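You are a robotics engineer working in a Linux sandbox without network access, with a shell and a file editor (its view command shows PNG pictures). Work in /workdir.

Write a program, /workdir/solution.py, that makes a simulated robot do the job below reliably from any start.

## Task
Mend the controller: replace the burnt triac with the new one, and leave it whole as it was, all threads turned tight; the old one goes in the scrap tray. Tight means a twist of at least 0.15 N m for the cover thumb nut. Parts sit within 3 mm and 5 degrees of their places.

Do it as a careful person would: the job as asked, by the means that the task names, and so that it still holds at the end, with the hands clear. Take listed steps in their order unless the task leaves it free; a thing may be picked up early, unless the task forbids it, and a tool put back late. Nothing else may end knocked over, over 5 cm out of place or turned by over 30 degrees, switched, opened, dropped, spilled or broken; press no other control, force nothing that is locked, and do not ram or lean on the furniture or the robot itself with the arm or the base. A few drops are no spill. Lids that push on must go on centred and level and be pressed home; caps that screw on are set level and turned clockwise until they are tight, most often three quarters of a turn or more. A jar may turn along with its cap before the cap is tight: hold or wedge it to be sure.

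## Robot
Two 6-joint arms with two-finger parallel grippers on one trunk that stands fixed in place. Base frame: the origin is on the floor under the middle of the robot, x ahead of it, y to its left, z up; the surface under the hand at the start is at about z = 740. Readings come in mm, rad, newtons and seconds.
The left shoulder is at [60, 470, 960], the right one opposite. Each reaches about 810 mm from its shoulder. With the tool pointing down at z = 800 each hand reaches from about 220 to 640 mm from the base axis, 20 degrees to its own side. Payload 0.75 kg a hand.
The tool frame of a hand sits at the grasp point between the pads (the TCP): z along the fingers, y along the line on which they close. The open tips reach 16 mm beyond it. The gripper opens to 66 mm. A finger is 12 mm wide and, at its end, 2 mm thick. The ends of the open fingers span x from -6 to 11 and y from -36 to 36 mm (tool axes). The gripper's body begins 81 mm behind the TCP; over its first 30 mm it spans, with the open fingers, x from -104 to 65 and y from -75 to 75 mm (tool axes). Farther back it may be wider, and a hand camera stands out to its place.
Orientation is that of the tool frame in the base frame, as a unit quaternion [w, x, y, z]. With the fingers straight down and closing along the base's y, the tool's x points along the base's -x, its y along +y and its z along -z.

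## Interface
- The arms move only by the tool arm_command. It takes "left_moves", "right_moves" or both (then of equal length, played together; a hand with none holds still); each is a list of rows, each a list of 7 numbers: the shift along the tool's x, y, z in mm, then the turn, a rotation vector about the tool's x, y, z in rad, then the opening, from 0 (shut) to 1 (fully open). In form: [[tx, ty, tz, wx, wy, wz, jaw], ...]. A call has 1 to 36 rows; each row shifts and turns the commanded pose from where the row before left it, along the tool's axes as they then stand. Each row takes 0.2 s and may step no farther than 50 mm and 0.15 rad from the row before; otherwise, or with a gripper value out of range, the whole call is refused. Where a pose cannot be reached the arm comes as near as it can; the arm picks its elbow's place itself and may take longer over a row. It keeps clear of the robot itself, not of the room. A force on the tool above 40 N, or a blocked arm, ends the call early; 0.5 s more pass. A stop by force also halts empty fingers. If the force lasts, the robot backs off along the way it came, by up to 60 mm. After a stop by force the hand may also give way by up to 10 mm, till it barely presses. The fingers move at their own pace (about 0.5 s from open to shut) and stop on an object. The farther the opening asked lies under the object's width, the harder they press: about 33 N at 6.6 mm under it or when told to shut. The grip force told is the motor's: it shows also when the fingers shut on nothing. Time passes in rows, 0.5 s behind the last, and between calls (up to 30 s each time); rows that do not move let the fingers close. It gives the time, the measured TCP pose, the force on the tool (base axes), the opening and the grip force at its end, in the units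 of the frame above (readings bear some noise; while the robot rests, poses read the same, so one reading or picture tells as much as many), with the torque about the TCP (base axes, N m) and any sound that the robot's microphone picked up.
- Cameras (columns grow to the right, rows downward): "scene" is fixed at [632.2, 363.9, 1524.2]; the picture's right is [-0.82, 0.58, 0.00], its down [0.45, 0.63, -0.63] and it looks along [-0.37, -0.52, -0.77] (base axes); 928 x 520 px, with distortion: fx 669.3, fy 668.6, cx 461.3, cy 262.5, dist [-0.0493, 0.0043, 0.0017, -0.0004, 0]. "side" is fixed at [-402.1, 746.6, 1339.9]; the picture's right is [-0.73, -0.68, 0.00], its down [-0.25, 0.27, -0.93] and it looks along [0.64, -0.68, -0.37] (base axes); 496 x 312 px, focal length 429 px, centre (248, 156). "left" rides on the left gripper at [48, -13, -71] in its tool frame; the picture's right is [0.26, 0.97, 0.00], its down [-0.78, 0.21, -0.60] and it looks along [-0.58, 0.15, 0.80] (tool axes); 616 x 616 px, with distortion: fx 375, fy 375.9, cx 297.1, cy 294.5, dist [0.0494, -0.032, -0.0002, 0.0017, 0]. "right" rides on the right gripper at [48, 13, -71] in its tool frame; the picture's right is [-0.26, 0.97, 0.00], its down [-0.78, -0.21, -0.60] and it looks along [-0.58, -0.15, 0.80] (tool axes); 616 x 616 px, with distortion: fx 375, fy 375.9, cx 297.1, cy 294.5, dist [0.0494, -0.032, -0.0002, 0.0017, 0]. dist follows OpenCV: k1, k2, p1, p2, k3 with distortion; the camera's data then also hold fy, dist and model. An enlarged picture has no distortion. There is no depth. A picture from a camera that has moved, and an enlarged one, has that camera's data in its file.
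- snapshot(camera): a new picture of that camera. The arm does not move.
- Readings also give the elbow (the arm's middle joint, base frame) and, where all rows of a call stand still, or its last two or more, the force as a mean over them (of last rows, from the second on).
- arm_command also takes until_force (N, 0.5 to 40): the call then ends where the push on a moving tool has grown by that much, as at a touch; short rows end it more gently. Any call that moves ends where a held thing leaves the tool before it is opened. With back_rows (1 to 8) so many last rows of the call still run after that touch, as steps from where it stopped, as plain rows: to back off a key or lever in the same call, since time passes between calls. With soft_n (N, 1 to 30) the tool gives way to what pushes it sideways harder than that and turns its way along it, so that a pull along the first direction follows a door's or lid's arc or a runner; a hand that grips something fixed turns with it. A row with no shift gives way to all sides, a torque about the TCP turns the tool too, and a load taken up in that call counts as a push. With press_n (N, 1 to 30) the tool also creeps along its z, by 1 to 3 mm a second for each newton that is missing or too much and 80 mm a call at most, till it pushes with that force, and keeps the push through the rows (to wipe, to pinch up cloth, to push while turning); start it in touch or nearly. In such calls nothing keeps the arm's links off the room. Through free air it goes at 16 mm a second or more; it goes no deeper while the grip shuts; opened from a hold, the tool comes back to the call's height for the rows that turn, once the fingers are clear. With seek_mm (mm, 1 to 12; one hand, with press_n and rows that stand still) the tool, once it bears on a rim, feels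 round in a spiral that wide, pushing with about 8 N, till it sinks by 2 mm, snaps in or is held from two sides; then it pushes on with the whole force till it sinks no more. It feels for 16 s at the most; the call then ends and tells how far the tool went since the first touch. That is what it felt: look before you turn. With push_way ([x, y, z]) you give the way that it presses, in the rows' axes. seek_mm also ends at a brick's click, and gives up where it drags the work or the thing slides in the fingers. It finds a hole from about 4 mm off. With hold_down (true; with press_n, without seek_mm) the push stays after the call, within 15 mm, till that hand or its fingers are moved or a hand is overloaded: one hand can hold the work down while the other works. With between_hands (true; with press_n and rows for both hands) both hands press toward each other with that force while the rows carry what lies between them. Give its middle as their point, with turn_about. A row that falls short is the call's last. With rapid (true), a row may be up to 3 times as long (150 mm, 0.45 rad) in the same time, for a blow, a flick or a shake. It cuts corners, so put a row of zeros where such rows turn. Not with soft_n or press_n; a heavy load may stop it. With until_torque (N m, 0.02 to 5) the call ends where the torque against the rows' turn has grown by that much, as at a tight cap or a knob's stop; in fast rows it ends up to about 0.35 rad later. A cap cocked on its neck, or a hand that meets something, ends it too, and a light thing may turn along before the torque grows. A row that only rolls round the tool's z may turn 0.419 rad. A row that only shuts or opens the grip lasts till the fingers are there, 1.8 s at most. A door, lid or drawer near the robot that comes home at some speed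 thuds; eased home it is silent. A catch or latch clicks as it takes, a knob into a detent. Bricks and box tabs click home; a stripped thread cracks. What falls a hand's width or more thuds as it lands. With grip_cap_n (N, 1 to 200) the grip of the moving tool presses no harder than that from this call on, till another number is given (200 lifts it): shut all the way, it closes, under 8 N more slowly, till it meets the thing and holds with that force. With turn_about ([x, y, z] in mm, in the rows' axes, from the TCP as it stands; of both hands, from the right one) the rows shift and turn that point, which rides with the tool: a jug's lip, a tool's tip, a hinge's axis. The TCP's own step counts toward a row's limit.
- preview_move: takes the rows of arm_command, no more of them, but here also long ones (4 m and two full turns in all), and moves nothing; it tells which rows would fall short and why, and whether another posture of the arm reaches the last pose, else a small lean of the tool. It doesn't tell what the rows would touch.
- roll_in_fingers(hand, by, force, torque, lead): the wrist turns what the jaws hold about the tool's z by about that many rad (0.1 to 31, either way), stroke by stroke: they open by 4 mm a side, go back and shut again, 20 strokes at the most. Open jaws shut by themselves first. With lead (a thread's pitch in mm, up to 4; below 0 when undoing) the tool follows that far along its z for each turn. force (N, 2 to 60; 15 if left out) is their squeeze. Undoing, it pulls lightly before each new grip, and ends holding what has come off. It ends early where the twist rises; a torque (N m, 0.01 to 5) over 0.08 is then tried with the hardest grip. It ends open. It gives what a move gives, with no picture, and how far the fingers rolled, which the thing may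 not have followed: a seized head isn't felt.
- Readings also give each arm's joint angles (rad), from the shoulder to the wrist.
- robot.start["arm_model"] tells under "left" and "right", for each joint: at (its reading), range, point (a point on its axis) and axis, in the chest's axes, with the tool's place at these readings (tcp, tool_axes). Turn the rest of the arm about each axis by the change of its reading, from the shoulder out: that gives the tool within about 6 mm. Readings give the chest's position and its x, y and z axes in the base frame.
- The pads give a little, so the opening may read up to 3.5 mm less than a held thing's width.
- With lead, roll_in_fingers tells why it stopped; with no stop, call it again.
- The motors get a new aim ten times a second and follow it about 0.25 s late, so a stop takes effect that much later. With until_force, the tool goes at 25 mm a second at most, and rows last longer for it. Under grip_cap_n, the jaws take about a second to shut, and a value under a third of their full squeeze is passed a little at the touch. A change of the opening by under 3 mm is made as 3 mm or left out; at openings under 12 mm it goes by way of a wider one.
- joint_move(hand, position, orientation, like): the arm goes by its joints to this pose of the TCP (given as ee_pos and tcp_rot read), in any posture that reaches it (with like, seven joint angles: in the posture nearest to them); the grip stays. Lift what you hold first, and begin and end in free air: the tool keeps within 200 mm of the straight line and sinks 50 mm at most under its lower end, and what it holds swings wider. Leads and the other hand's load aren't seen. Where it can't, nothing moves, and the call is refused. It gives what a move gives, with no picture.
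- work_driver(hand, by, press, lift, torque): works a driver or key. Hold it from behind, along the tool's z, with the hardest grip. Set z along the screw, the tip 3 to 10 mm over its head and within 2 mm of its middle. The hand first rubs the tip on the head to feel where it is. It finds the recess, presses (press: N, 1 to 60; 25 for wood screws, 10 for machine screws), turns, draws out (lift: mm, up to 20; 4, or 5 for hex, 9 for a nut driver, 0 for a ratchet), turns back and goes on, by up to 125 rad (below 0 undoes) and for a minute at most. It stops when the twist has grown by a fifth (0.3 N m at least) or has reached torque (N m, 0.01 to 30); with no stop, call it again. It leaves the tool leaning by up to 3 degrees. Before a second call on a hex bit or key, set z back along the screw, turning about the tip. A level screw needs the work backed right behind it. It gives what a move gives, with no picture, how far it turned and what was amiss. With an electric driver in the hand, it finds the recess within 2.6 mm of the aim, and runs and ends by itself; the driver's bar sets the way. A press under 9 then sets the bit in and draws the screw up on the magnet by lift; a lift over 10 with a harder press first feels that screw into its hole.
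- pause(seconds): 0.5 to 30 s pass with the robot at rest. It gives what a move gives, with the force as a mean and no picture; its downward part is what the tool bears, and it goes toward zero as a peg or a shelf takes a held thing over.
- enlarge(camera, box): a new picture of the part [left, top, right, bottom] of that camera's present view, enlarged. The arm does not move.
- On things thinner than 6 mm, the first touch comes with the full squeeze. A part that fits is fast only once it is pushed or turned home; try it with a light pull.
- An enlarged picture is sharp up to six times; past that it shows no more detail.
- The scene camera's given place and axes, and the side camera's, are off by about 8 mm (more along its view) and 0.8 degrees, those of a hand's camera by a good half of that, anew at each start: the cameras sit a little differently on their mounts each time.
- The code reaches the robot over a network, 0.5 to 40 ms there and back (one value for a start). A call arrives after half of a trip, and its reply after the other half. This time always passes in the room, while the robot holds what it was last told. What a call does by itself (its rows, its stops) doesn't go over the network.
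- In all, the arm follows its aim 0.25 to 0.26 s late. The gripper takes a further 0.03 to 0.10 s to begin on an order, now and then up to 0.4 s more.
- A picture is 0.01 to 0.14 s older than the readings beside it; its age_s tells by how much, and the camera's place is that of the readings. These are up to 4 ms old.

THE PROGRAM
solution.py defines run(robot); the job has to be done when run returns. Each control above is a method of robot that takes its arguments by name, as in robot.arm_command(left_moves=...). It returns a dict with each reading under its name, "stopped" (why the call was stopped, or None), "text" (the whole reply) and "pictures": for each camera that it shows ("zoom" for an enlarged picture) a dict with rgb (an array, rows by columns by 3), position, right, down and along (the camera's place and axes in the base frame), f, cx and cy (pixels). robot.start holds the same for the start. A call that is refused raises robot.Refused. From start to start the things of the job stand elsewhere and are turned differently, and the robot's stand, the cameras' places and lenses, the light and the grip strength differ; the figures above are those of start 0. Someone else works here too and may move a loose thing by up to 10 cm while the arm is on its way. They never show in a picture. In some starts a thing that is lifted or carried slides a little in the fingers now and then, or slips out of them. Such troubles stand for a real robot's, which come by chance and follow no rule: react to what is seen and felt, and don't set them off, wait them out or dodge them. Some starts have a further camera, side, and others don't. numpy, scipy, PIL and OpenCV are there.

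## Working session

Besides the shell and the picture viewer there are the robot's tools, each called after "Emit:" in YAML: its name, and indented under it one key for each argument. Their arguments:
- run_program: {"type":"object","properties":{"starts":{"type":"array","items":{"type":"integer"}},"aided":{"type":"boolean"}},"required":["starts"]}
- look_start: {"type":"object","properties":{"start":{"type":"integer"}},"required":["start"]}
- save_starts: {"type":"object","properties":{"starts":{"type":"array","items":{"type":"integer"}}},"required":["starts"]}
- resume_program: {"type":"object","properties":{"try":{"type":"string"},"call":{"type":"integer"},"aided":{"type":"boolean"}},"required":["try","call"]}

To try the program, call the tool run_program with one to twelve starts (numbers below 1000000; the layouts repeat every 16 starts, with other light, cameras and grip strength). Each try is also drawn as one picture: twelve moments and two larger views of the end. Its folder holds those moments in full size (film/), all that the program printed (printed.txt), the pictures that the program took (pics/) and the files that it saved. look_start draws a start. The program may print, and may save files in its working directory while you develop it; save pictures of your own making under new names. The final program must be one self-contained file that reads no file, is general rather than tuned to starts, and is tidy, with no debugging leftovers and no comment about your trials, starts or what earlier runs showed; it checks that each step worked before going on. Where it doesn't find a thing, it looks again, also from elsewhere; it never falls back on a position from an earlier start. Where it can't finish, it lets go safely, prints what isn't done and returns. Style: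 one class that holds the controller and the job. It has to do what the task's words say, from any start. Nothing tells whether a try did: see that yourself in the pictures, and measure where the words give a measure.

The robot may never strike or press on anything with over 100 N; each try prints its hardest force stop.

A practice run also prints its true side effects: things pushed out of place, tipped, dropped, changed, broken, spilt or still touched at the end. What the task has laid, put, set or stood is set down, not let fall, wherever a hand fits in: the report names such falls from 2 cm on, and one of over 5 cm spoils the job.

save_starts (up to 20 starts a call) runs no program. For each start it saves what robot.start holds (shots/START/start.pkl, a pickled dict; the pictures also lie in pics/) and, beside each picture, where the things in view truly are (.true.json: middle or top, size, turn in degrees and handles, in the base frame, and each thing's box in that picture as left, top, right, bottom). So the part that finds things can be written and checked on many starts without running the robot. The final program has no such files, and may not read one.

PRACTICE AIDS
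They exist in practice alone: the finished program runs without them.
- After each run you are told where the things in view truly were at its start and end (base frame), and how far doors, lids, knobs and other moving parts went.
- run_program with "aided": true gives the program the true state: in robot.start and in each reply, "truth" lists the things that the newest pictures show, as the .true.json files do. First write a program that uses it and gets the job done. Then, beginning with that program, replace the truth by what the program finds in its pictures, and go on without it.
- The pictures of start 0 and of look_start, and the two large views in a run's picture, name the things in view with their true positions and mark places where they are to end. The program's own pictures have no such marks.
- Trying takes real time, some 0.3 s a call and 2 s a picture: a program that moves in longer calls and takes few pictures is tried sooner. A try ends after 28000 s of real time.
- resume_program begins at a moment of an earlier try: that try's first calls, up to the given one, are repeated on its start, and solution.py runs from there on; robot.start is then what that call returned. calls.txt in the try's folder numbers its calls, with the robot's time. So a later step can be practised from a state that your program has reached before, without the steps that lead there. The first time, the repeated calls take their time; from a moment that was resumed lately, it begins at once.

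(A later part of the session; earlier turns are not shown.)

```bash
cd /workdir; cat src/arm.py src/work.py
```

```text
# ---------------------------------------------------------------- arm model

DOWN = np.diag([-1.0, 1.0, -1.0])
WRIST_REACH = 599.0                             # shoulder to wrist, with the elbow still bent
SERVO_BAND = np.array([4.3, 12.5, 5.5, 2.2, 3.0, 6.5]) / 1000      # friction, as joint lag in rad
SERVO_SCATTER = np.array([1.0, 2.0, 2.0, 1.0, 1.2, 2.5]) / 1000
SERVO_STIFFNESS = np.array([150.0, 260.0, 260.0, 46.0, 95.0, 15.0])  # N m per rad


def make_arm(side, start):
    model = start['arm_model'][side]
    chest = square_up(pose(start['chest position'], np.array(start['chest axes']).T))
    used = [k for k, (low, high) in enumerate(model['range']) if high > low]
    arm = SimpleNamespace(
        side=side, used=used, zero=np.array(model['at'])[used], limits=np.array(model['range'])[used],
        points=apply(chest, np.array(model['point'])[used]),
        axes=unit(np.array(model['axis'])[used] @ chest[:3, :3].T),
        tool=square_up(chest @ pose(model['tcp'], np.array(model['tool_axes']).T)),
        errors=np.zeros(12), jaw=1.0, synced=False, held=None, hold=None, width=None,
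        servo=np.c_[np.zeros(6), SERVO_BAND],
        doubt=np.array([np.diag([0.005, 0.3 * band]) ** 2 for band in SERVO_BAND]))
    arm.spin = np.sign(arm.axes[5] @ arm.tool[:3, 2])
    take_readings(arm, start)
    arm.aim = arm.read.copy()
    arm.lens = make_view(start['pictures'][side])
    arm.told_mount = inverse(arm.read) @ arm.lens.told
    arm.mount = arm.told_mount
    return arm


def take_readings(arm, reply):
    arm.q = np.array(reply[arm.side + '_joint angles'])[arm.used]
    arm.read = pose(reply[arm.side + '_ee_pos'], chain(arm, arm.q)[0][:3, :3])
    arm.opening = reply[arm.side + '_grip_width']
    arm.force = np.array(reply[arm.side + '_contact_force'])
    arm.moment = np.array(reply[arm.side + '_moment'])


def chain(arm, q):
    """Tool pose, joint axes and points on them, at these joint angles."""
    R, t = np.eye(3), np.zeros(3)
    axes, points = np.empty((6, 3)), np.empty((6, 3))
    for k in range(6):
        axes[k], points[k] = R @ arm.axes[k], R @ arm.points[k] + t
        turn = rot(arm.axes[k] * (q[k] - arm.zero[k]))
        t = t + R @ (arm.points[k] - turn @ arm.points[k])
        R = R @ turn
    return pose(t, R) @ arm.tool, axes, points


def jacobian(arm, q):
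    T, axes, points = chain(arm, q)
    return np.vstack([np.cross(axes, T[:3, 3] - points).T, axes.T])


def true_pose(arm, q, errors=None):
    """Where the tool is at these readings, given the joints' offsets and the shoulder's misplacement."""
    errors = arm.errors if errors is None else errors
    return pose(arm.points[1]) @ twist(errors[6:]) @ pose(-arm.points[1]) @ chain(arm, q + errors[:6])[0]


def corrected(arm, read):
    """The true pose that goes with a read pose near the present one."""
    return true_pose(arm, arm.q) @ inverse(chain(arm, arm.q)[0]) @ read


def pose_gap(A, B):
    """Shift and turn (base axes) from pose A to pose B."""
    return np.r_[B[:3, 3] - A[:3, 3], rotvec(B[:3, :3] @ A[:3, :3].T)]


def solve(arm, T, q):
    """Readings at which the tool is truly at T, or as near as the arm gets."""
    q = np.array(q, float)
    weight = np.array([1, 1, 1, 100, 100, 100.0])
    low, high = arm.limits[:, 0] + 0.03, arm.limits[:, 1] - 0.03
    low[2] = 0.36
    for _ in range(40):
        J = jacobian(arm, q + arm.errors[:6]) * weight[:, None]
        gap = pose_gap(true_pose(arm, q), T) * weight
        step = np.linalg.solve(J.T @ J + 2 * np.eye(6), J.T @ gap)
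        stuck = ((q <= low) & (step < 0)) | ((q >= high) & (step > 0))
        if stuck.any():
            J[:, stuck] = 0
            step = np.linalg.solve(J.T @ J + 2 * np.eye(6), J.T @ gap)
        q = np.clip(q + step * min(1, 0.25 / max(np.abs(step).max(), 1e-9)), low, high)
        if np.abs(step).max() < 1e-4:
            break
    return q


def posture(arm, T):
    """Rough readings for a pose, with the elbow up and the wrist not flipped."""
    T = within_reach(arm, T)
    wrist = apply(T @ inverse(arm.tool), arm.points[4])
    q = np.array([arm.zero[0], 0.5, 1.3, 0, 1.2, 0])
    for _ in range(12):
        _, axes, points = chain(arm, q)
        J = np.cross(axes[:3], points[4] - points[:3]).T
        q[:3] += np.clip(np.linalg.solve(J.T @ J + 500 * np.eye(3), J.T @ (wrist - points[4])), -0.4, 0.4)
    tool, axes, points = chain(arm, q)
    forearm = axes[3] * np.sign(axes[3] @ (points[4] - points[2]))
    bend, wanted = np.cross(forearm, tool[:3, 2]), np.cross(forearm, T[:3, 2])
    q[3] = np.arctan2(np.cross(bend, wanted) @ axes[3], bend @ wanted)
    q[4] = np.arccos(np.clip(forearm @ T[:3, 2], -1, 1))
    q[5] = arm.spin * yaw_of(inverse(chain(arm, q)[0]) @ T)
    return q


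def sag(arm, q):
    """How far the joints come to rest beyond their aim, under the arm's own weight."""
    T, _, points = chain(arm, q)
    shoulder, elbow = points[1], points[2]
    hand = 0.75 * points[4] + 0.25 * T[:3, 3]
    out = unit((points[4] - shoulder) * [1, 1, 0])
    weight = np.array([0, 0.036 * (hand - shoulder) @ out + 0.018 * (elbow - shoulder) @ out,
                       0.044 * (hand - elbow) @ out, 0, -2, 0]) / 1000
    return weight + arm.servo[:, 0]


def learn_servo(arm, lag, ways):
    """Update each joint's resting offset and friction from its lag after a move through free air."""
    for k in np.flatnonzero(np.abs(ways) > 0.99):
        h = np.array([1.0, -ways[k]])
        doubt = arm.doubt[k] + np.diag([0.0008, 0.0002]) ** 2
        gain = doubt @ h / (h @ doubt @ h + 0.003 ** 2)
        arm.servo[k] += gain * np.clip(lag[k], -0.015, 0.015)
        arm.servo[k, 1] = np.clip(arm.servo[k, 1], 0.3 * SERVO_BAND[k], 2.5 * SERVO_BAND[k])
        arm.doubt[k] = doubt - np.outer(gain, h @ doubt)


def best_change(arm, gap, weight, unweight, point):
    """Joint changes that close a small gap, leaving out the joints whose scatter would do more harm than good."""
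    T, axes, points = chain(arm, arm.q)
    J = np.vstack([np.cross(axes, apply(T, point) - points).T, axes.T]) * weight[:, None]
    gap = gap / unweight * weight
    options = []
    for bits in range(64):
        used = (bits >> np.arange(6)) % 2 > 0
        change = np.zeros(6)
        change[used] = np.linalg.solve(J[:, used].T @ J[:, used] + 100 * np.eye(used.sum()), J[:, used].T @ gap)
        options.append((np.sum((gap - J @ change) ** 2) + np.sum((J * SERVO_SCATTER * used) ** 2), change))
    return min(options, key=lambda option: option[0])[1]


def within_reach(arm, T, pivot=None, spare=0.0):
    """The pose T, leaned outward about a point as far as it takes for the arm to reach it."""
    pivot = T[:3, 3] if pivot is None else pivot
    shoulder = arm.points[1] + arm.errors[6:9]
    wrist = apply(inverse(arm.tool), arm.points[4])
    axis = unit(np.cross((T[:3, 3] - shoulder) * [1, 1, 0], UP))
    for lean in np.arange(0, 1.0, 0.005):
        leaned = pose(pivot, rot(axis * lean)) @ pose(-pivot) @ T
        if np.linalg.norm(apply(leaned, wrist) - shoulder) <= WRIST_REACH - spare:
            break
    return leaned


def path(arm, start, goal, step=35.0, turn=0.125):
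    """Poses along a straight line, with the wrist rolling the way that its range allows."""
    roll = arm.spin * (posture(arm, goal)[5] - posture(arm, start)[5])
    gap = pose_gap(start, goal @ flat(0 * UP, -roll))
    count = int(max(np.linalg.norm(gap[:3]) / step, np.linalg.norm(gap[3:] + roll * start[:3, 2]) / turn)) + 1
    return [pose(start[:3, 3] + gap[:3] * share, rot(gap[3:] * share) @ start[:3, :3] @ rot(UP * roll * share))
            for share in np.arange(1, count + 1) / count]


def spare_reach(arm, T):
    """How much farther the wrist could go from the shoulder."""
    wrist = apply(T @ inverse(arm.tool), arm.points[4])
    return WRIST_REACH - np.linalg.norm(wrist - arm.points[1] - arm.errors[6:9])


def tips_at(p, yaw=0.0, lean=0.0, x=3.6):
    """Tool pose with the fingertips at p, turned by yaw, and leaned about the line on which they close:
    above 0 with the camera uppermost. x is the tips' place along the tool's x."""
    return tool_at(p, yaw) @ pose(0 * UP, rot([0, lean, 0])) @ pose([-x, 0, -TIP])


def tool_at(p, yaw=0.0, lean=(0, 0, 0)):
    """Tool pose with the fingers down, turned by yaw, then leaned by a rotation vector."""
    return pose(p, rot(lean) @ rot(UP * yaw) @ DOWN)


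# The tool's pose in the frame of the part that it holds.
KNOB_PULL = tips_at(-3.4 * UP, -np.pi / 2, 0.4, 3)
KNOB_GRASP = tips_at(-2.5 * UP, np.pi / 2)
NUT_GRASP = tips_at(-2.5 * UP, np.pi / 2, 0, 1)
COVER_GRASP = tips_at(-2.4 * UP, np.pi / 2)
TRIAC_GRASP = tips_at(2 * UP, np.pi / 2, 0.6)


QUARTER_TURN = 1.38                            # how far a part is tipped in the hand; it settles the rest
ROUND_TURNS = (0, -0.4, 0.4, -0.8, 0.8, -1.2, 1.2, -1.6, 1.6)      # how a grasp on a round thing may be turned

    # ------------------------------------------------------------ finding things

    def see_controller(self, arm, near, ignore=0.0):
        """Measure the controller anew, so that its pose is truest at a point (own frame).
        From a poor viewpoint, shifts up to some millimetres can be ignored."""
        view = self.look(arm)
        found = locate(view, self.controller_outline, self.box, [4, 4, 2, .01, .01, .04], 30, (0, -0.05, 0.05))
        if found.fit < 0.7:
            farther = locate(view, self.controller_outline, self.box, [12, 12, 2, .01, .01, .15], 70,
                             np.linspace(-0.25, 0.25, 11), middle=near)
            log('farther', found.fit, farther.fit, farther.seen)
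            found = farther if farther.fit > found.fit + 0.1 else found
        log('controller', found.fit, found.seen, pose_gap(self.box, found.pose) * [1, 1, 1, 57, 57, 57])
        if found.fit < 0.55 or found.seen < 0.15:
            raise RuntimeError('the controller is not where it was')
        if stud_shift(self.box, found.pose) > ignore:
            self.place_controller(flat(apply(found.pose, near), yaw_of(found.pose)) @ pose(-np.array(near, float)))

    def find_again(self, arm, thing):
        """Measure a loose thing anew, near where it was."""
        size = 2 * np.linalg.norm(thing.half)
        view = self.look(arm, thing.pose[:3, 3], size + 45)
        reach = int(min(16 * view.f[0] / np.linalg.norm(view.pose[:3, 3] - thing.pose[:3, 3]), 110))
        yawed = shows_yaw(thing, thing.pose)
        for height, tilt in ((1.5, 0.01), (3, 0.15)):
            found = locate_thing(view, thing, thing.pose, [8, 8, height, tilt, tilt, .3 if yawed else .001], reach,
                                 (0, -0.15, 0.15) if yawed else (0,))
            log('sight', thing.name, found.fit, found.seen, pose_gap(thing.pose, found.pose) * [1, 1, 1, 57, 57, 57])
            if found.fit > (0.75 if thing is self.cover else 0.55) and found.seen > 0.4:
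                return self.note_pose(thing, found.pose)
        thing.missing = True
        raise RuntimeError('the %s is not where it was' % thing.name)

    def note_pose(self, thing, seen):
        """Small parts are taken to lie level; the cover is long enough to lean on things."""
        thing.pose, thing.missing = seen if thing is self.cover else resting(seen), False

    def support(self, view, uv, height):
        """The point seen at a pixel that lies at a height over whatever is beneath it."""
        for T, half in sorted(self.obstacles(), key=lambda box: -box[0][2, 3] - box[1][2]):
            point = on_level(view, uv, T[2, 3] + half[2] + height)[0]
            beside = box_distance([point - (height + 1) * UP], T, np.array(half))
            if min(half[:2]) > 20 and point[2] < self.level + 80 and beside < 3:
                return point
        point = on_level(view, uv, self.level + height)[0]
        on_board = (np.abs(apply(inverse(self.mat), point)[:2]) < np.add(MAT_HALF, 8)).all()
        return point if on_board else on_level(view, uv, self.level - BOARD_THICK + height)[0]

    def spot(self, arm, thing):
        """Sightings of a thing that lies anywhere before the hand's camera."""
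        view = self.look(arm)
        mask = thing.colour(*colours(view)[:3]) & (view.hidden == 0)
        mask = cv2.morphologyEx(mask.astype(np.uint8), cv2.MORPH_CLOSE, np.ones((7, 7)))
        mark, size = (SIGN - COVER_MIDDLE * UP, SIGN_HALF) if thing is self.cover else (0 * UP, thing.half)
        others = [t.pose[:3, 3] for t in self.things if t is not thing and t.pose is not None and not t.missing
                  and t not in (self.cover, self.tray)]
        for patch in blobs(mask, 120, 5):
            centre = self.support(view, patch.mean(0), thing.half.min() + mark[2])
            middle, short, long, yaw = footprint(on_level(view, patch, centre[2]))
            if not (0.9 * size.min() < short and 1.1 * size.max() < long < 2.8 * np.linalg.norm(size)):
                continue
            if np.hypot(*(middle - self.mat[:2, 3])) > 420 or any(np.hypot(*(centre - p)[:2]) < 14 for p in others):
                continue
            close = view if thing is self.cover else self.look(arm, centre, 2 * np.linalg.norm(thing.half) + 35)
            reach = int(8 * close.f[0] / np.linalg.norm(close.pose[:3, 3] - centre))
            loose = 0.15 if thing is self.cover or abs(centre[2] - self.level - thing.half.min()) > 1 else 0.02
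            scales = np.arange(0.76, 1.1, 0.06) if thing is self.cover else (0.94, 1, 1.06) if loose > 0.1 else (1,)
            for R in thing.rests:
                yawed = shows_yaw(thing, R)
                R = rot(UP * yaw * yawed) @ R
                height = centre[2] + half_height(thing, pose(0 * UP, R)) - thing.half.min()
                place = on_level(view, pixels(view, [*middle, centre[2]]), height)[0]
                found = locate_thing(close, thing, pose(place, R) @ pose(-mark),
                                     [10, 10, 60 * loose + 2, loose, loose, 9 if yawed else .001], reach,
                                     np.arange(0, 6.28, np.pi / 24) if yawed else (0,), scales, mark)
                if thing is not self.cover or found.fit > 0.7: log('  spot', thing.name, centre, short, long, found.fit, found.seen)
                yield found

    def search(self, arm, thing, near):
        """Look for a thing round a place, from one lookout after another."""
        thing.missing = True
        whole, sure = 0.9 if thing.half.max() < 30 else 0.65, 0.85 if thing is self.cover else 0.7
        sightings = []
        for x, y in ((-30, 0), (-100, 0), (-60, 90), (-60, -90), (30, 60), (30, -60), (-140, 130), (-140, -130)):
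            p = [np.clip(near[0] + x, 270, self.mat[0, 3] + 40), near[1] + y, self.level + 160]
            self.travel(arm, within_reach(arm, tool_at(p), spare=15), FULL_OPENING)
            sightings += [found for found in self.spot(arm, thing) if found.fit > 0.55 and found.seen > 0.5]
            if any(found.fit > sure and found.seen > whole for found in sightings):
                break
        if not sightings:
            raise RuntimeError('the %s is not to be found' % thing.name)
        self.note_pose(thing, max(sightings, key=lambda found: found.fit * min(found.seen, whole)).pose)
        log('found', thing.name, thing.pose[:3, 3], np.degrees(rotvec(thing.pose[:3, :3])))

    # ------------------------------------------------------------ taking and putting

    def close_on(self, arm, goal, width, above=20.0):
        """Lower the open hand to a pose, and shut it on something of this width."""
        over = pose(above * (UP - goal[2, 1] * goal[:3, 1])) @ goal
        self.move(arm, over, step=20)
        self.settle(arm, over, TIPS, 1.5, 2)
        self.move(arm, goal, step=8)
        self.settle(arm, goal, TIPS, 0.8, 3)
        if np.linalg.norm(apply(self.tool(arm), TIPS) - apply(goal, TIPS)) > 5:
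            raise RuntimeError('something is in the way of the %s fingers' % arm.side)
        self.relax(arm)
        self.grip(arm, 0)
        log('gripped', arm.opening)
        if not width - 4.5 < arm.opening < width + 1.5:
            raise RuntimeError('the %s hand closed to %.0f mm on a thing of %.0f mm' % (arm.side, arm.opening, width))

    def note_hold(self, arm, thing, grasp):
        """The thing is in the hand: squared by the fingers, and otherwise as it stood."""
        off = inverse(self.tool(arm)) @ thing.pose @ grasp
        arm.hold = twist([off[0, 3], 0, off[2, 3], 0, rotvec(off[:3, :3])[1], 0]) @ inverse(grasp)
        arm.held, arm.width, thing.fitted = thing, arm.opening, False

    def take(self, arm, thing, grasp):
        """Pick up a loose thing. grasp: the tool's pose in the thing's frame."""
        width, height = width_in(thing, grasp), 2 * half_height(thing, thing.pose)
        self.travel(arm, raised(thing.pose @ grasp, height + 20), min(width + 14, FULL_OPENING))
        self.find_again(arm, thing)
        self.close_on(arm, thing.pose @ grasp, width, height + 2)
        self.note_hold(arm, thing, grasp)
        if thing is self.cover and self.over_controller(thing):
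            self.lift_straight(arm)
        else:
            self.rise(arm, 15)

    def lift_straight(self, arm):
        """Lift in short steps, so that nothing jams on the studs."""
        start = self.tool(arm)
        for height in (5, 11, 19, 28, 40):
            self.bear(arm, raised(start, height))

    def over_controller(self, thing):
        return (np.abs(apply(inverse(self.box), thing.pose[:3, 3])[:2]) < np.add(COVER_HALF, 5)).all()

    def check_hold(self, arm):
        """Measure how the held thing sits in the fingers. Tells whether that could be made out."""
        thing = arm.held
        view = self.look(arm, apply(self.tool(arm) @ arm.hold, 0 * UP), 2 * np.linalg.norm(thing.half) + 25)
        view.hidden = view.clear
        found = locate(view, moved(thing.shape, pose(-TIPS) @ arm.hold), view.tool @ pose(TIPS),
                       [4, 0.3, 3, .01, .2, .01], 60, middle=arm.hold[:3, 3] - TIPS)
        slip = inverse(view.tool @ pose(TIPS)) @ found.pose
        log('hold', thing.name, found.fit, found.seen, pose_gap(np.eye(4), slip) * [1, 1, 1, 57, 57, 57])
        if found.fit > 0.55:
            arm.hold = pose(TIPS) @ slip @ pose(-TIPS) @ arm.hold
        return found.fit > 0.55

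    def confirm_hold(self, arm):
        if not self.check_hold(arm):
            raise RuntimeError('the %s has shifted in the fingers' % arm.held.name)

    def carry(self, arm, goal, height):
        """Carry the held thing to a height over its goal."""
        self.travel(arm, raised(goal, height) @ inverse(arm.hold))

    def let_go(self, arm, height):
        thing = arm.held
        self.relax(arm)
        thing.pose, arm.held = resting(self.tool(arm) @ arm.hold), None
        self.grip(arm, arm.width + 13)
        self.rise(arm, height)

    def put_down(self, arm, goal):
        """Set the held thing down, at a pose in which it just touches."""
        thing = arm.held
        self.carry(arm, goal, 16)
        self.check_hold(arm)
        tool = goal @ inverse(arm.hold)
        self.move(arm, raised(tool, 6), step=8)
        self.settle(arm, raised(tool, 6), TIPS, 1.5, 1)
        self.bear(arm, raised(tool, -1.5), -2 * UP, 4)
        log('put', thing.name, pose_gap(tool, self.tool(arm)) * [1, 1, 1, 57, 57, 57])
        self.let_go(arm, 2 * half_height(thing, goal) + 18)
        thing.pose[2, 3] = goal[2, 3] - half_height(thing, goal) + half_height(thing, thing.pose)

    # ------------------------------------------------------------ choosing grasps and places

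    def feasible(self, arm, thing, tool, grasp):
        """Room that the open hand has at a pose of the tool; below zero if the arm can't take it well."""
        if spare_reach(arm, raised(tool, 40)) < 15:
            return -50
        q = posture(arm, tool)
        if abs(q[5]) > 2.7 or abs(q[3]) > 1.3 or not 0.35 < q[4] < 2.05:
            return -50
        return self.room(apply(tool, hand_points(width_in(thing, grasp) + 14)), [thing.name])

    def best_grasp(self, arm, thing, start, tools):
        """Room and grasp for the first of these tool poses that has plenty of room, or else for the roomiest."""
        best = (-99, None)
        for tool in tools:
            grasp = inverse(start) @ tool
            best = max(best, (self.feasible(arm, thing, tool, grasp), grasp), key=lambda plan: plan[0])
            if best[0] > 8:
                break
        return best

    def top_grasp(self, arm, thing, start):
        """A grasp from above, leaned outward if the reach calls for it."""
        if thing is self.cover:
            return self.best_grasp(arm, thing, start, (
                start @ tips_at([0, y, -2.4], yaw, lean) for y in (0, -20, 20) for lean in (0, 0.25, -0.25, 0.5, -0.5)
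                for yaw in (np.pi / 2, -np.pi / 2)))
        yaws = [np.arctan2(start[1, k], start[0, k]) + turn for k in (1, 0, 2) if abs(start[2, k]) < 0.7
                and thing.half[k] < 30 for turn in (-np.pi / 2, np.pi / 2)]
        yaws = sorted(yaws[:2], key=np.cos, reverse=True) + yaws[2:] if shows_yaw(thing, start) else ROUND_TURNS
        p = start[:3, 3] - 2 * UP
        return self.best_grasp(arm, thing, start, (within_reach(arm, tips_at(p, yaw), p, 20) for yaw in yaws))

    def next_grasp(self, arm, thing, start, wanted):
        """The grasp that brings a part on: the wanted one if it stands upright, else one that can tip it up."""
        p = start[:3, 3]
        if start[2, 2] > 0.7:
            tools = [start @ wanted] if thing.turns else [flat(p, yaw) @ wanted for yaw in ROUND_TURNS]
        else:
            turns = np.arange(0, 6.2, np.pi if thing.turns else np.pi / 8)
            ways = [start[:3, 2]] if start[2, 2] > -0.7 else [rot(UP * turn) @ start[:3, 0] for turn in turns]
            tools = [tips_at(p - 1.5 * UP - 2 * way, np.arctan2(-way[1], -way[0]), -0.73) for way in ways]
        return self.best_grasp(arm, thing, start, tools)

    def open_place(self, arm, thing, grasp, R, wanted):
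        """A place and a turn for a part, held at orientation R, with room for this grasp and the next."""
        height = self.level + half_height(thing, pose(0 * UP, R))
        side = 1 if arm is self.left else -1
        spots = [apply(self.mat, [x, side * y, 0])[:2] for x in range(-75, 50, 20) for y in range(70, 251, 20)]
        best = (4, None)
        for p in sorted(spots, key=lambda p: np.hypot(*(p - thing.pose[:2, 3]))):
            if self.room([[*p, height]], [thing.name]) < 30:
                continue
            for turn in sorted(np.arange(-np.pi, np.pi, np.pi / 8), key=abs):
                goal = pose([*p, height], rot(UP * turn) @ R)
                room = self.feasible(arm, thing, goal @ grasp, grasp)
                if room > best[0]:
                    room = min(room, self.next_grasp(arm, thing, resting(goal), wanted)[0])
                    best = max(best, (room, goal), key=lambda plan: plan[0])
                if best[0] > 15:
                    return goal
        if best[1] is None:
            raise RuntimeError('there is no room to turn the %s' % thing.name)
        return best[1]

    def fetch(self, arm, thing, wanted):
        """Take a loose part by the wanted grasp, after moving it into the open and standing it up where need be."""
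        for _ in range(6):
            if not thing.turns and thing.pose[2, 2] > 0.7:
                thing.pose = pose(thing.pose[:3, 3])
            start = thing.pose
            room, grasp = self.next_grasp(arm, thing, start, wanted)
            log('plan', thing.name, start[2, 2], room)
            if room < (6 if shows_yaw(thing, start) else 2):
                grasp, R = self.top_grasp(arm, thing, start)[1], start[:3, :3]
            elif start[2, 2] < 0.7:
                R = rot((start @ grasp)[:3, 1] * QUARTER_TURN) @ start[:3, :3]
            elif thing in self.nuts:
                thing.pose = start @ grasp @ inverse(wanted)
                return self.take(arm, thing, wanted)
            else:
                return self.take(arm, thing, grasp)
            goal = self.open_place(arm, thing, grasp, R, wanted)
            self.take(arm, thing, grasp)
            self.put_down(arm, goal)
            if not thing.turns:
                self.search(arm, thing, goal[:3, 3])
        raise RuntimeError('the %s does not stand up' % thing.name)
```

```bash
cd /workdir; cat src/job.py
```

```text
class Mender:
    """Replaces the controller's triac."""

    def __init__(self, robot):
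        self.robot = robot
        self.left, self.right = (make_arm(side, robot.start) for side in ('left', 'right'))
        self.troubles = (RuntimeError, ValueError, cv2.error, robot.Refused)
        self.reply = robot.start  # LOG
        self.level = 751.0          # height of the mat, until it is measured
        self.box = None             # the controller's pose
        self.margin = 0.0           # how far off that pose may be
        self.home = None            # where it stood
        self.place = None           # where it is worked on
        self.mat = None
        self.lookouts = [(330, -90), (390, -60), (290, -10), (390, -170), (290, -200), (350, 30)]
        self.heard = ''
        self.make_things()

    def make_things(self):
        rests = [(0, 0, 0), (0, -np.pi / 2, 0), (0, np.pi, 0), (np.pi / 2, 0, 0)]
        tilts = [(pitch, roll, 0) for pitch in (0, -0.25, 0.25) for roll in (0, -0.3, 0.3, -0.6, 0.6)]
        self.cover = make_thing('cover', moved(cover_outline, pose(-COVER_MIDDLE * UP)), [*COVER_HALF, COVER_THICK / 2],
                                is_brass, COVER_MIDDLE * UP, 1, tilts)
        self.knob = make_thing('knob', knob_outline, [17, 17, 9.5], is_black, [0, SHAFT, KNOB_MIDDLE], 0, rests[:3])
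        self.nuts = [make_thing(name, nut_outline, [12, 12, 6.5], is_brass, [0, y, COVER_TOP + 6.5], 0, rests[:3])
                     for name, y in zip(('right nut', 'left nut'), STUDS)]
        socket = [0, SOCKET, SEAT + TRIAC_HALF[2]]
        self.old = make_thing('burnt triac', burnt_outline, TRIAC_HALF, is_burnt, socket, 2, rests)
        self.new = make_thing('new triac', triac_outline, TRIAC_HALF, is_blue, socket, 2, rests)
        self.new.fitted = False
        self.tray = make_thing('tray', tray_outline, TRAY_HALF, is_orange, None, 2)
        self.things = [self.cover, self.knob, *self.nuts, self.old, self.new, self.tray]

    # ------------------------------------------------------------ moving

    def call(self, name, **arguments):
        reply = getattr(self.robot, name)(**arguments)
        if 'left_ee_pos' in reply:
            self.reply = reply  # LOG
            self.heard += ''.join(line for line in reply['text'].splitlines() if line.startswith('heard'))
            take_readings(self.left, reply)
            take_readings(self.right, reply)
        return reply

    def tool(self, arm):
        return corrected(arm, arm.read)

    def play(self, arm, aims, jaws=None, **options):
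        """Send the arm's aim through these poses. Gives why it was stopped, or None."""
        rows, poses = [], []
        last = arm.aim
        for aim, jaw in zip(aims, jaws or [arm.jaw] * len(aims)):
            step = inverse(last) @ aim
            turn = rotvec(step[:3, :3])
            rolling = np.abs(np.r_[step[:3, 3], turn[:2]]).max() < 1e-7
            most = 0.41 if rolling else 0.148
            count = int(max(np.linalg.norm(step[:3, 3]) / 49.5, np.linalg.norm(turn) / most)) + 1
            for k in range(1, count + 1):
                between = last @ pose(step[:3, 3] * k / count, rot(turn * k / count))
                shift = inverse(poses[-1] if poses else arm.aim) @ between
                rows.append([round(float(v), 6) for v in (*shift[:3, 3], *(turn / count), jaw)])
                poses.append(between)
            last = aim
        for k in range(0, len(rows), 36):
            reply = self.call('arm_command', **{arm.side + '_moves': rows[k:k + 36]}, **options)
            arm.aim, arm.jaw = square_up(poses[k:k + 36][-1]), rows[k:k + 36][-1][6]
            for hand in (self.left, self.right):
                if reply['stopped'] and (hand is arm or hand.side + ' hand' in reply['stopped']):
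                    self.lose_aim(hand)
            if arm.held and (arm.opening < arm.width - 5 or 'left the tool' in (reply['stopped'] or '')):
                self.lose_hold(arm)
            if reply['stopped']:
                return reply['stopped']
        return None

    def lose_hold(self, arm):
        thing, arm.held = arm.held, None
        thing.pose, thing.missing = self.tool(arm) @ arm.hold, True
        raise RuntimeError('the %s has slipped out of the fingers' % thing.name)

    def lose_aim(self, arm):
        """The robot has changed the arm's aim by itself: estimate it from the readings."""
        arm.aim, arm.synced = chain(arm, arm.q - sag(arm, arm.q))[0], False

    def sync(self, arm):
        """Set the arm's aim to a known pose close to where the arm is. Only in free air."""
        if not arm.synced:
            aim = chain(arm, arm.q - sag(arm, arm.q))[0]
            x, y, z, w = Rotation.from_matrix(aim[:3, :3]).as_quat()
            with suppress(self.robot.Refused):
                self.call('joint_move', hand=arm.side, position=[float(v) for v in aim[:3, 3]],
                          orientation=[float(v) for v in (w, x, y, z)])
                arm.aim, arm.synced = aim, True

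    def aim_for(self, arm, q, ways, push=None):
        """The aim that holds the joints at q, moving these ways against friction and pushing with a force (N)."""
        q_aim = q - sag(arm, q) + arm.servo[:, 1] * ways
        if push is not None:
            q_aim = q_aim + jacobian(arm, q)[:3].T @ push / 1000 / SERVO_STIFFNESS
        return chain(arm, q_aim)[0]

    def move(self, arm, *goals, step=35.0, turn=0.125, opening=None, free=True):
        """Take the tool along straight lines through true poses, with sag and friction allowed for."""
        if opening is not None:
            arm.jaw = float(np.clip(opening / FULL_OPENING, 0, 1))
        q, ways, aims = arm.q, np.zeros(6), []
        for start, goal in zip((self.tool(arm),) + goals, goals):
            for T in path(arm, start, goal, step, turn):
                before, q = q, solve(arm, within_reach(arm, T, spare=-2), q)
                ways = np.clip(ways + (q - before) / 0.002, -1, 1)
                aims.append(self.aim_for(arm, q, ways))
        stopped = self.play(arm, aims)
        if stopped:
            raise RuntimeError('the %s hand was stopped: %s' % (arm.side, stopped))
        if free:
            short = np.linalg.norm((self.tool(arm) - true_pose(arm, q))[:3, 3])
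            if short > 6: log('short', short, (self.tool(arm) - true_pose(arm, q))[:3, 3], [f.name for f in traceback.extract_stack()][-4:])
            if short > 22:
                self.lose_aim(arm)
                raise RuntimeError('the %s hand is held up' % arm.side)
            learn_servo(arm, arm.q - q, ways)

    def settle(self, arm, goal, point=(0, 0, 0), within=0.5, tries=5, height=0.6):
        """Bring a point of the tool precisely to where it is at the goal, by the joints that do it best.
        After so many tries, it asks for less and less precision."""
        goal = within_reach(arm, goal, apply(goal, point), -3)
        weight = np.array([1, 1, height, 45, 45, 45])
        if np.linalg.norm(pose_gap(self.tool(arm), goal) * weight) > 5:
            self.move(arm, goal, step=12)
        for attempt in range(tries + 4):
            gap = pose_gap(self.tool(arm) @ pose(point), goal @ pose(point)) * weight
            if np.linalg.norm(gap) > 15:
                raise RuntimeError('the %s hand does not get to where it is sent' % arm.side)
            enough = within + 0.25 * max(attempt + 1 - tries, 0)
            change = best_change(arm, gap, weight * [2, 2, 1, 1, 1, 1], weight, point)
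            if not change.any() or (np.hypot(*gap[:2]) < enough and np.linalg.norm(gap[2:]) < 2.5 * enough):
                break
            q, ways = arm.q + change, np.sign(change)
            self.play(arm, [self.aim_for(arm, (arm.q + q) / 2, ways), self.aim_for(arm, q, ways)])
            learn_servo(arm, arm.q - q, ways)
        gap = pose_gap(self.tool(arm) @ pose(point), goal @ pose(point))  # LOG
        if np.hypot(*gap[:2]) > 1.5 * within: log('settled', attempt, gap * [1, 1, 1, 1000, 1000, 1000])

    def bear(self, arm, goal, push=(0, 0, 0), rows=3, **options):
        """Aim at a true pose close by, with a force (N, base axes) on top of what it takes to get there."""
        q = solve(arm, goal, arm.q)
        ways = np.clip((q - arm.q) / 0.001, -1, 1)
        return self.play(arm, [self.aim_for(arm, arm.q + (q - arm.q) * min(1, k / max(rows - 1, 1)), ways,
                                            np.array(push) * min(1, k / max(rows - 1, 1)))
                               for k in range(1, rows + 1)], **options)

    def relax(self, arm):
        """Aim at where the arm is, so that it presses on nothing."""
        self.play(arm, [self.aim_for(arm, arm.q, np.zeros(6))] * 2)

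    def roll(self, arm, by, step=0.4, **options):
        """Turn the wrist alone, about the tool's z."""
        count = int(abs(by) / step) + 1
        return self.play(arm, [arm.aim @ flat(0 * UP, by * k / count) for k in range(1, count + 1)], **options)

    def grip(self, arm, opening):
        arm.jaw = float(np.clip(opening / FULL_OPENING, 0, 1))
        self.play(arm, [arm.aim])

    def rise(self, arm, height, step=12.0):
        self.move(arm, raised(self.tool(arm), height), step=step, free=False)

    def feel_in(self, arm):
        """Press down lightly and feel round until the held part sinks into its place."""
        self.play(arm, [arm.aim] * 2, press_n=10, seek_mm=3, push_way=[float(v) for v in -self.tool(arm)[2, :3]])
        self.lose_aim(arm)

    # ------------------------------------------------------------ keeping clear

    def obstacles(self, but=()):
        """Boxes (pose, half sizes) round all that stands on the table."""
        if self.mat is None:
            return [(pose([500, 0, self.level]), [500, 600, 100])]
        boxes = [(self.box @ pose([x, y, top / 2]), [a + self.margin, b + self.margin, top / 2])
                 for x, y, a, b, top in self.controller_blocks() if 'housing' not in but]
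        boxes += [(self.mat @ pose([x, y, STRIP_TOP / 2]), [30, 5, STRIP_TOP / 2]) for x, y in STRIPS]
        leaflet = self.mat @ pose([150, 0, -10], rot([0, 0.3, 0])) @ pose([50, 0, 140]), [50, 260, 140]
        stand = pose([0, 0, 700]), [150, 600, 145]
        loose = [(thing.pose, thing.half) for thing in self.things
                 if thing.pose is not None and not thing.fitted and not thing.missing and thing.name not in but
                 and thing is not self.left.held and thing is not self.right.held]
        return boxes + [leaflet, stand] + loose

    def controller_blocks(self):
        """The controller as it now is, in upright blocks: middle, half sizes and height."""
        blocks = [(0, SHAFT, 17, 17, 65) if self.knob.fitted else (0, SHAFT, 3, 3, SHAFT_TOP)]
        blocks += [(0, y, 12, 12, 57.2) if nut.fitted else (0, y, 4, 4, STUD_TOP) for y, nut in zip(STUDS, self.nuts)]
        if self.cover.fitted:
            return blocks + [(0, 0, 29, 78, COVER_TOP), (0, 0, 8, 87, 26)]
        blocks += [(side * 27.5, 0, 1.5, 78, RIM_TOP) for side in (-1, 1)]
        blocks += [(0, side * 80, 29, 5, RIM_TOP) for side in (-1, 1)]
        socket = SEAT + 2 * TRIAC_HALF[2] if self.old.fitted or self.new.fitted else SOCKET_TOP
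        return blocks + [(0, 0, 29, 78, SEAT), (0, SHAFT, 12, 12, 24), (0, SOCKET, 11, 17.5, socket)]

    def room(self, points, but=()):
        return min(box_distance(points, T, np.array(half)) for T, half in self.obstacles(but))

    def clearance(self, arm, poses, opening=None, but=()):
        """How near the hand and its load come to anything, at these poses of the tool."""
        points = hand_points(arm.opening if opening is None else opening)
        if arm.held:
            points = np.vstack([points, apply(arm.hold, box_points(arm.held.half, 12))])
        return self.room(np.vstack([apply(T, points) for T in poses]), but)

    def travel(self, arm, goal, opening=None):
        """Go to a pose over all that is in the way, and no higher than that takes."""
        start = self.tool(arm)
        wide = max(arm.opening, opening or 0)
        enough = np.clip(self.clearance(arm, [start, goal], wide) - 1, 3, 14)
        low, high = sorted([start[2, 3], goal[2, 3]])
        for height in np.r_[low, np.arange(low + 15, high + 200, 15)]:
            stops = [raised(T, max(height - T[2, 3], 0)) for T in (start, goal)]
            poses = path(arm, *stops, 12, 0.15)
            lowest = min(apply(T, HAND_BODY)[:, 2].min() for T in poses)
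            if self.clearance(arm, poses, wide) > (enough if height == low else 14) and lowest > self.level + 10:
                break
        if stops[0][2, 3] > start[2, 3] and not arm.synced:
            self.move(arm, stops[0], free=False)
        self.sync(arm)
        way = [T for T, end in zip(stops, (self.tool(arm), goal)) if T[2, 3] > end[2, 3] + 4]
        self.move(arm, *way, goal, opening=opening)

    def withdraw(self, arm):
        self.travel(arm, tool_at([330, 230 if arm is self.left else -270, self.level + 220]))

    # ------------------------------------------------------------ looking

    def look(self, arm, around=None, width=None):
        """A picture from the hand, enlarged about a point of the base frame if one is given."""
        if around is None:
            view = arm.lens = make_view(self.call('snapshot', camera=arm.side)['pictures'][arm.side])
        else:
            point = apply(inverse(self.tool(arm) @ arm.mount), around)
            half = np.clip(0.5 * width / point[2] * arm.lens.f[0], 55, arm.lens.size.min() / 2)
            middle = np.clip(project(arm.lens, point), half, arm.lens.size - half)
            box = [int(v) for v in (*(middle - half), *(middle + half))]
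            view = make_view(self.call('enlarge', camera=arm.side, box=box)['pictures']['zoom'])
        view.tool = corrected(arm, view.told @ inverse(arm.told_mount))
        view.pose = view.tool @ arm.mount
        view.opening = arm.opening
        self.hide_fingers(arm, view)
        view.clear = view.hidden
        if arm.held:
            load = apply(inverse(arm.mount) @ arm.hold, corners(arm.held.half + 2))
            view.hidden = view.hidden + hull_mask(view, load)
        return view

    def hide_fingers(self, arm, view):
        view.hidden = sum(hull_mask(view, apply(inverse(arm.mount), finger_hull(side, view.opening)), 5)
                          for side in (-1, 1))

    def calibrate_camera(self, arm):
        """Find how the camera sits on the hand, from the fingertips at two openings."""
        views = []
        for opening in (40, FULL_OPENING):
            self.grip(arm, opening)
            views.append(self.look(arm, apply(self.tool(arm), [4, 0, TIP]), 105))
            views[-1].hidden = 0 * views[-1].hidden
        fingers = [(view, finger_outline(side, view.opening)) for view in views for side in (-1, 1)]
        mount = arm.told_mount
        for reach in (90, 30):
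            tips = [(view, rows[8, :3], project(view, apply(inverse(mount), rows[8, :3]))
                     + best_shifts(view, rows, inverse(mount), reach)[0][1]) for view, rows in fingers]
            shift = least_squares(lambda x: np.concatenate([
                project(view, apply(inverse(pose(x) @ mount), tip)) - uv for view, tip, uv in tips]),
                np.zeros(3), loss='soft_l1', f_scale=3).x
            mount = pose(shift) @ mount

        def seat(x):
            return pose(arm.told_mount[:3, 3] + x[:3], rot(x[3:]) @ arm.told_mount[:3, :3])

        parts = [(view, lambda eye, rows=rows: rows, lambda x: inverse(seat(x))) for view, rows in fingers]
        x, seen = fit_outlines(parts, np.r_[mount[:3, 3] - arm.told_mount[:3, 3], 0, 0, 0],
                               lambda x: x / [2, 2, 2, 0.003, 0.003, 0.003], (12, 8, 5, 3, 2, 2))
        log('camera', arm.side, x[:3], x[3:] * 1000, np.array(seen)[:, 0])
        if min(fit for fit, _ in seen) < 0.5:
            return False
        arm.mount = seat(x)
        return True

    def controller_outline(self, eye):
        if not self.cover.fitted:
            return housing_outline(eye)
        return closed_outline(eye) if all(t.fitted for t in [self.knob, *self.nuts]) else cover_outline(eye)

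    def spot_controller(self, view):
        """The controller's pose in a wide view, or None."""
        a, b, light, green = colours(view)
        guesses = [] if self.box is None else [self.box]
        hull = np.zeros_like(view.hidden)
        patches = blobs(green & (view.hidden == 0), 400)
        if patches:
            cv2.fillConvexPoly(hull, cv2.convexHull(np.vstack(patches[:3]).astype(np.int32)), 1)
        for patch in blobs((cv2.dilate(hull, np.ones((25, 25))) > 0) & is_cream(a, b, light), 200)[:4]:
            middle, short, long, yaw = footprint(on_level(view, patch, self.level + COVER_TOP))
            if 35 < short < 110 and 100 < long < 210:
                guesses += [flat([*middle, self.level], yaw + turn) for turn in (0, np.pi)]
        sightings = [locate(view, self.controller_outline, guess, [30, 30, 30, .04, .04, .1], 24,
                            (-0.12, -0.06, 0, 0.06, 0.12), (0.94, 1, 1.06), COVER_TOP * UP) for guess in guesses]
        for found in sightings: log('controller?', found.fit, found.seen, found.pose[:3, 3], yaw_of(found.pose))
        best = max(sightings, key=lambda found: found.fit * min(found.seen, 0.5), default=None)
        return best.pose if best and best.fit > 0.72 and best.seen > 0.6 else None

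    def find_controller(self):
        """Look for the controller from one lookout after another. Gives the view that shows it, and its pose there."""
        arm = self.right
        for x, y in self.lookouts:
            self.travel(arm, within_reach(arm, tool_at([x, y, self.level + 250]), spare=15))
            view = self.look(arm)
            found = self.spot_controller(view)
            if found is not None:
                self.place_controller(flat([*apply(found, COVER_TOP * UP)[:2], self.level], yaw_of(found)))
                return view, found
        raise RuntimeError('the controller is not to be found')

    def place_controller(self, box):
        self.box = box
        for thing in self.things:
            if thing.fitted:
                thing.pose = box @ thing.seat

    def see_workplace(self, view, rough):
        """Fit the closed controller and the mat together. Gives the controller's pose as this view has it."""
        found = locate(view, closed_outline, self.box, [12, 12, 12, .03, .03, .05], 50 if rough else 24,
                       (-0.05, 0, 0.05) if rough else (0,), (0.95, 1, 1.05) if rough else (1,), COVER_TOP * UP)
        if found.fit < 0.5 or found.seen < 0.5:
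            return None
        T = inverse(view.pose) @ found.pose
        mat = inverse(self.box) @ self.mat
        parts = [(view, closed_outline, lambda x: T @ twist(x)),
                 (view, mat_outline, lambda x: T @ twist(x) @ mat @ flat([x[6], x[7], 0], x[8]))]
        x, seen = fit_outlines(parts, np.zeros(9), lambda x: x / [9, 9, 9, .05, .05, .05, .3, .3, .002],
                               (10, 6, 4, 3, 2, 2))
        log('workplace', np.ravel(seen), x[6:])
        if seen[1][0] > 0.6:
            self.mat = self.mat @ flat([x[6], x[7], 0], x[8])
        return found.pose @ twist(x) if seen[0][0] > 0.7 else None

    def calibrate_arm(self, arm, stations, fix_box):
        """Look at the controller from several poses, and fit the arm's reading errors to what is seen."""
        sightings = []
        for offset, distance, yaw, lean in stations:
            T = tool_at(apply(self.box, np.add(offset, COVER_TOP * UP)), yaw + yaw_of(self.box), lean)
            self.move(arm, within_reach(arm, T @ pose(-distance * UP), spare=15))
            view = self.look(arm)
            box = self.see_workplace(view, len(sightings) < 2)
            if box is None:
                continue
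            read = view.told @ inverse(arm.told_mount)
            sightings.append((arm.q, inverse(chain(arm, arm.q)[0]) @ read, inverse(box) @ view.tool))
            start = self.box

            def box_at(x):
                return start if fix_box else flat(start[:3, 3] + x[12:15], yaw_of(start) + x[15])

            def residuals(x):
                gaps = [pose_gap(true_pose(arm, q, x[:12]) @ rest, box_at(x) @ tool) for q, rest, tool in sightings]
                spread = np.r_[.012, .015, .015, .035, .025, .025, 6, 6, 6, .008, .008, .004, 50, 50, 30, .1]
                return np.r_[(np.array(gaps) / [.7, .7, .7, .005, .005, .006]).ravel(), x / spread]

            x = minimise(residuals, np.r_[arm.errors, np.zeros(4)], 3)
            arm.errors, box = x[:12], box_at(x)
            self.mat, self.box, self.level = box @ inverse(self.box) @ self.mat, box, box[2, 3]
        log('arm', arm.side, len(sightings), arm.errors * [*[1000] * 6, 1, 1, 1, 1000, 1000, 1000],
            'rms', residuals(x)[:-16].reshape(-1, 6).std(0), 'box', self.box[:3, 3], yaw_of(self.box))
        if len(sightings) < 4:
            raise RuntimeError('the %s camera does not find the controller' % arm.side)

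    def survey(self):
        """Calibrate both cameras, find the controller and the mat, and calibrate both arms."""
        right, left = self.right, self.left
        for arm, y in ((left, 200), (right, -90)):
            self.sync(arm)
            for x, yaw in ((330, 0), (380, 0.6), (300, -0.6)):
                self.move(arm, tool_at([x, y, self.level + 250], yaw))
                if self.calibrate_camera(arm):
                    break
            else:
                raise RuntimeError('the %s camera does not make out the fingertips' % arm.side)
        view, seen = self.find_controller()
        mat = locate(view, mat_outline, seen @ pose(MAT_MIDDLE), [30, 30, 1, .005, .005, .1], 60)
        log('mat', mat.fit, mat.seen, pose_gap(seen @ pose(MAT_MIDDLE), mat.pose))
        if mat.fit < 0.65:
            self.lookouts.append(self.lookouts.pop(0))
            raise RuntimeError('the mat is not round the controller')
        self.mat = self.box @ flat((inverse(seen) @ mat.pose)[:3, 3] * [1, 1, 0], yaw_of(inverse(seen) @ mat.pose))
        self.calibrate_arm(right, [((-20, -10, 0), 190, 0, (0, 0, 0)), ((-30, -60, 0), 130, -0.9, (0, 0, 0)),
                                   ((-10, 20, 0), 90, 0, (0.1, -0.1, 0)), ((-70, -40, 0), 120, 0.2, (0, -0.4, 0)),
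                                   ((-40, 0, 0), 120, 1.2, (0.35, 0, 0)), ((0, -30, 0), 90, 1.5, (0, 0, 0)),
                                   ((-40, -70, 0), 130, 0.5, (-0.15, 0.1, 0))], False)
        self.withdraw(right)
        self.calibrate_arm(left, [((-30, 30, 0), 190, 0, (-0.2, -0.1, 0)), ((-70, 60, 0), 130, -0.6, (0, 0, 0)),
                                  ((-10, 40, 0), 110, 0.2, (-0.6, 0, 0)), ((-30, 30, 0), 110, -1.3, (-0.5, -0.2, 0)),
                                  ((-60, 30, 0), 120, -0.2, (-0.1, -0.4, 0))], True)
        self.home = self.box
```

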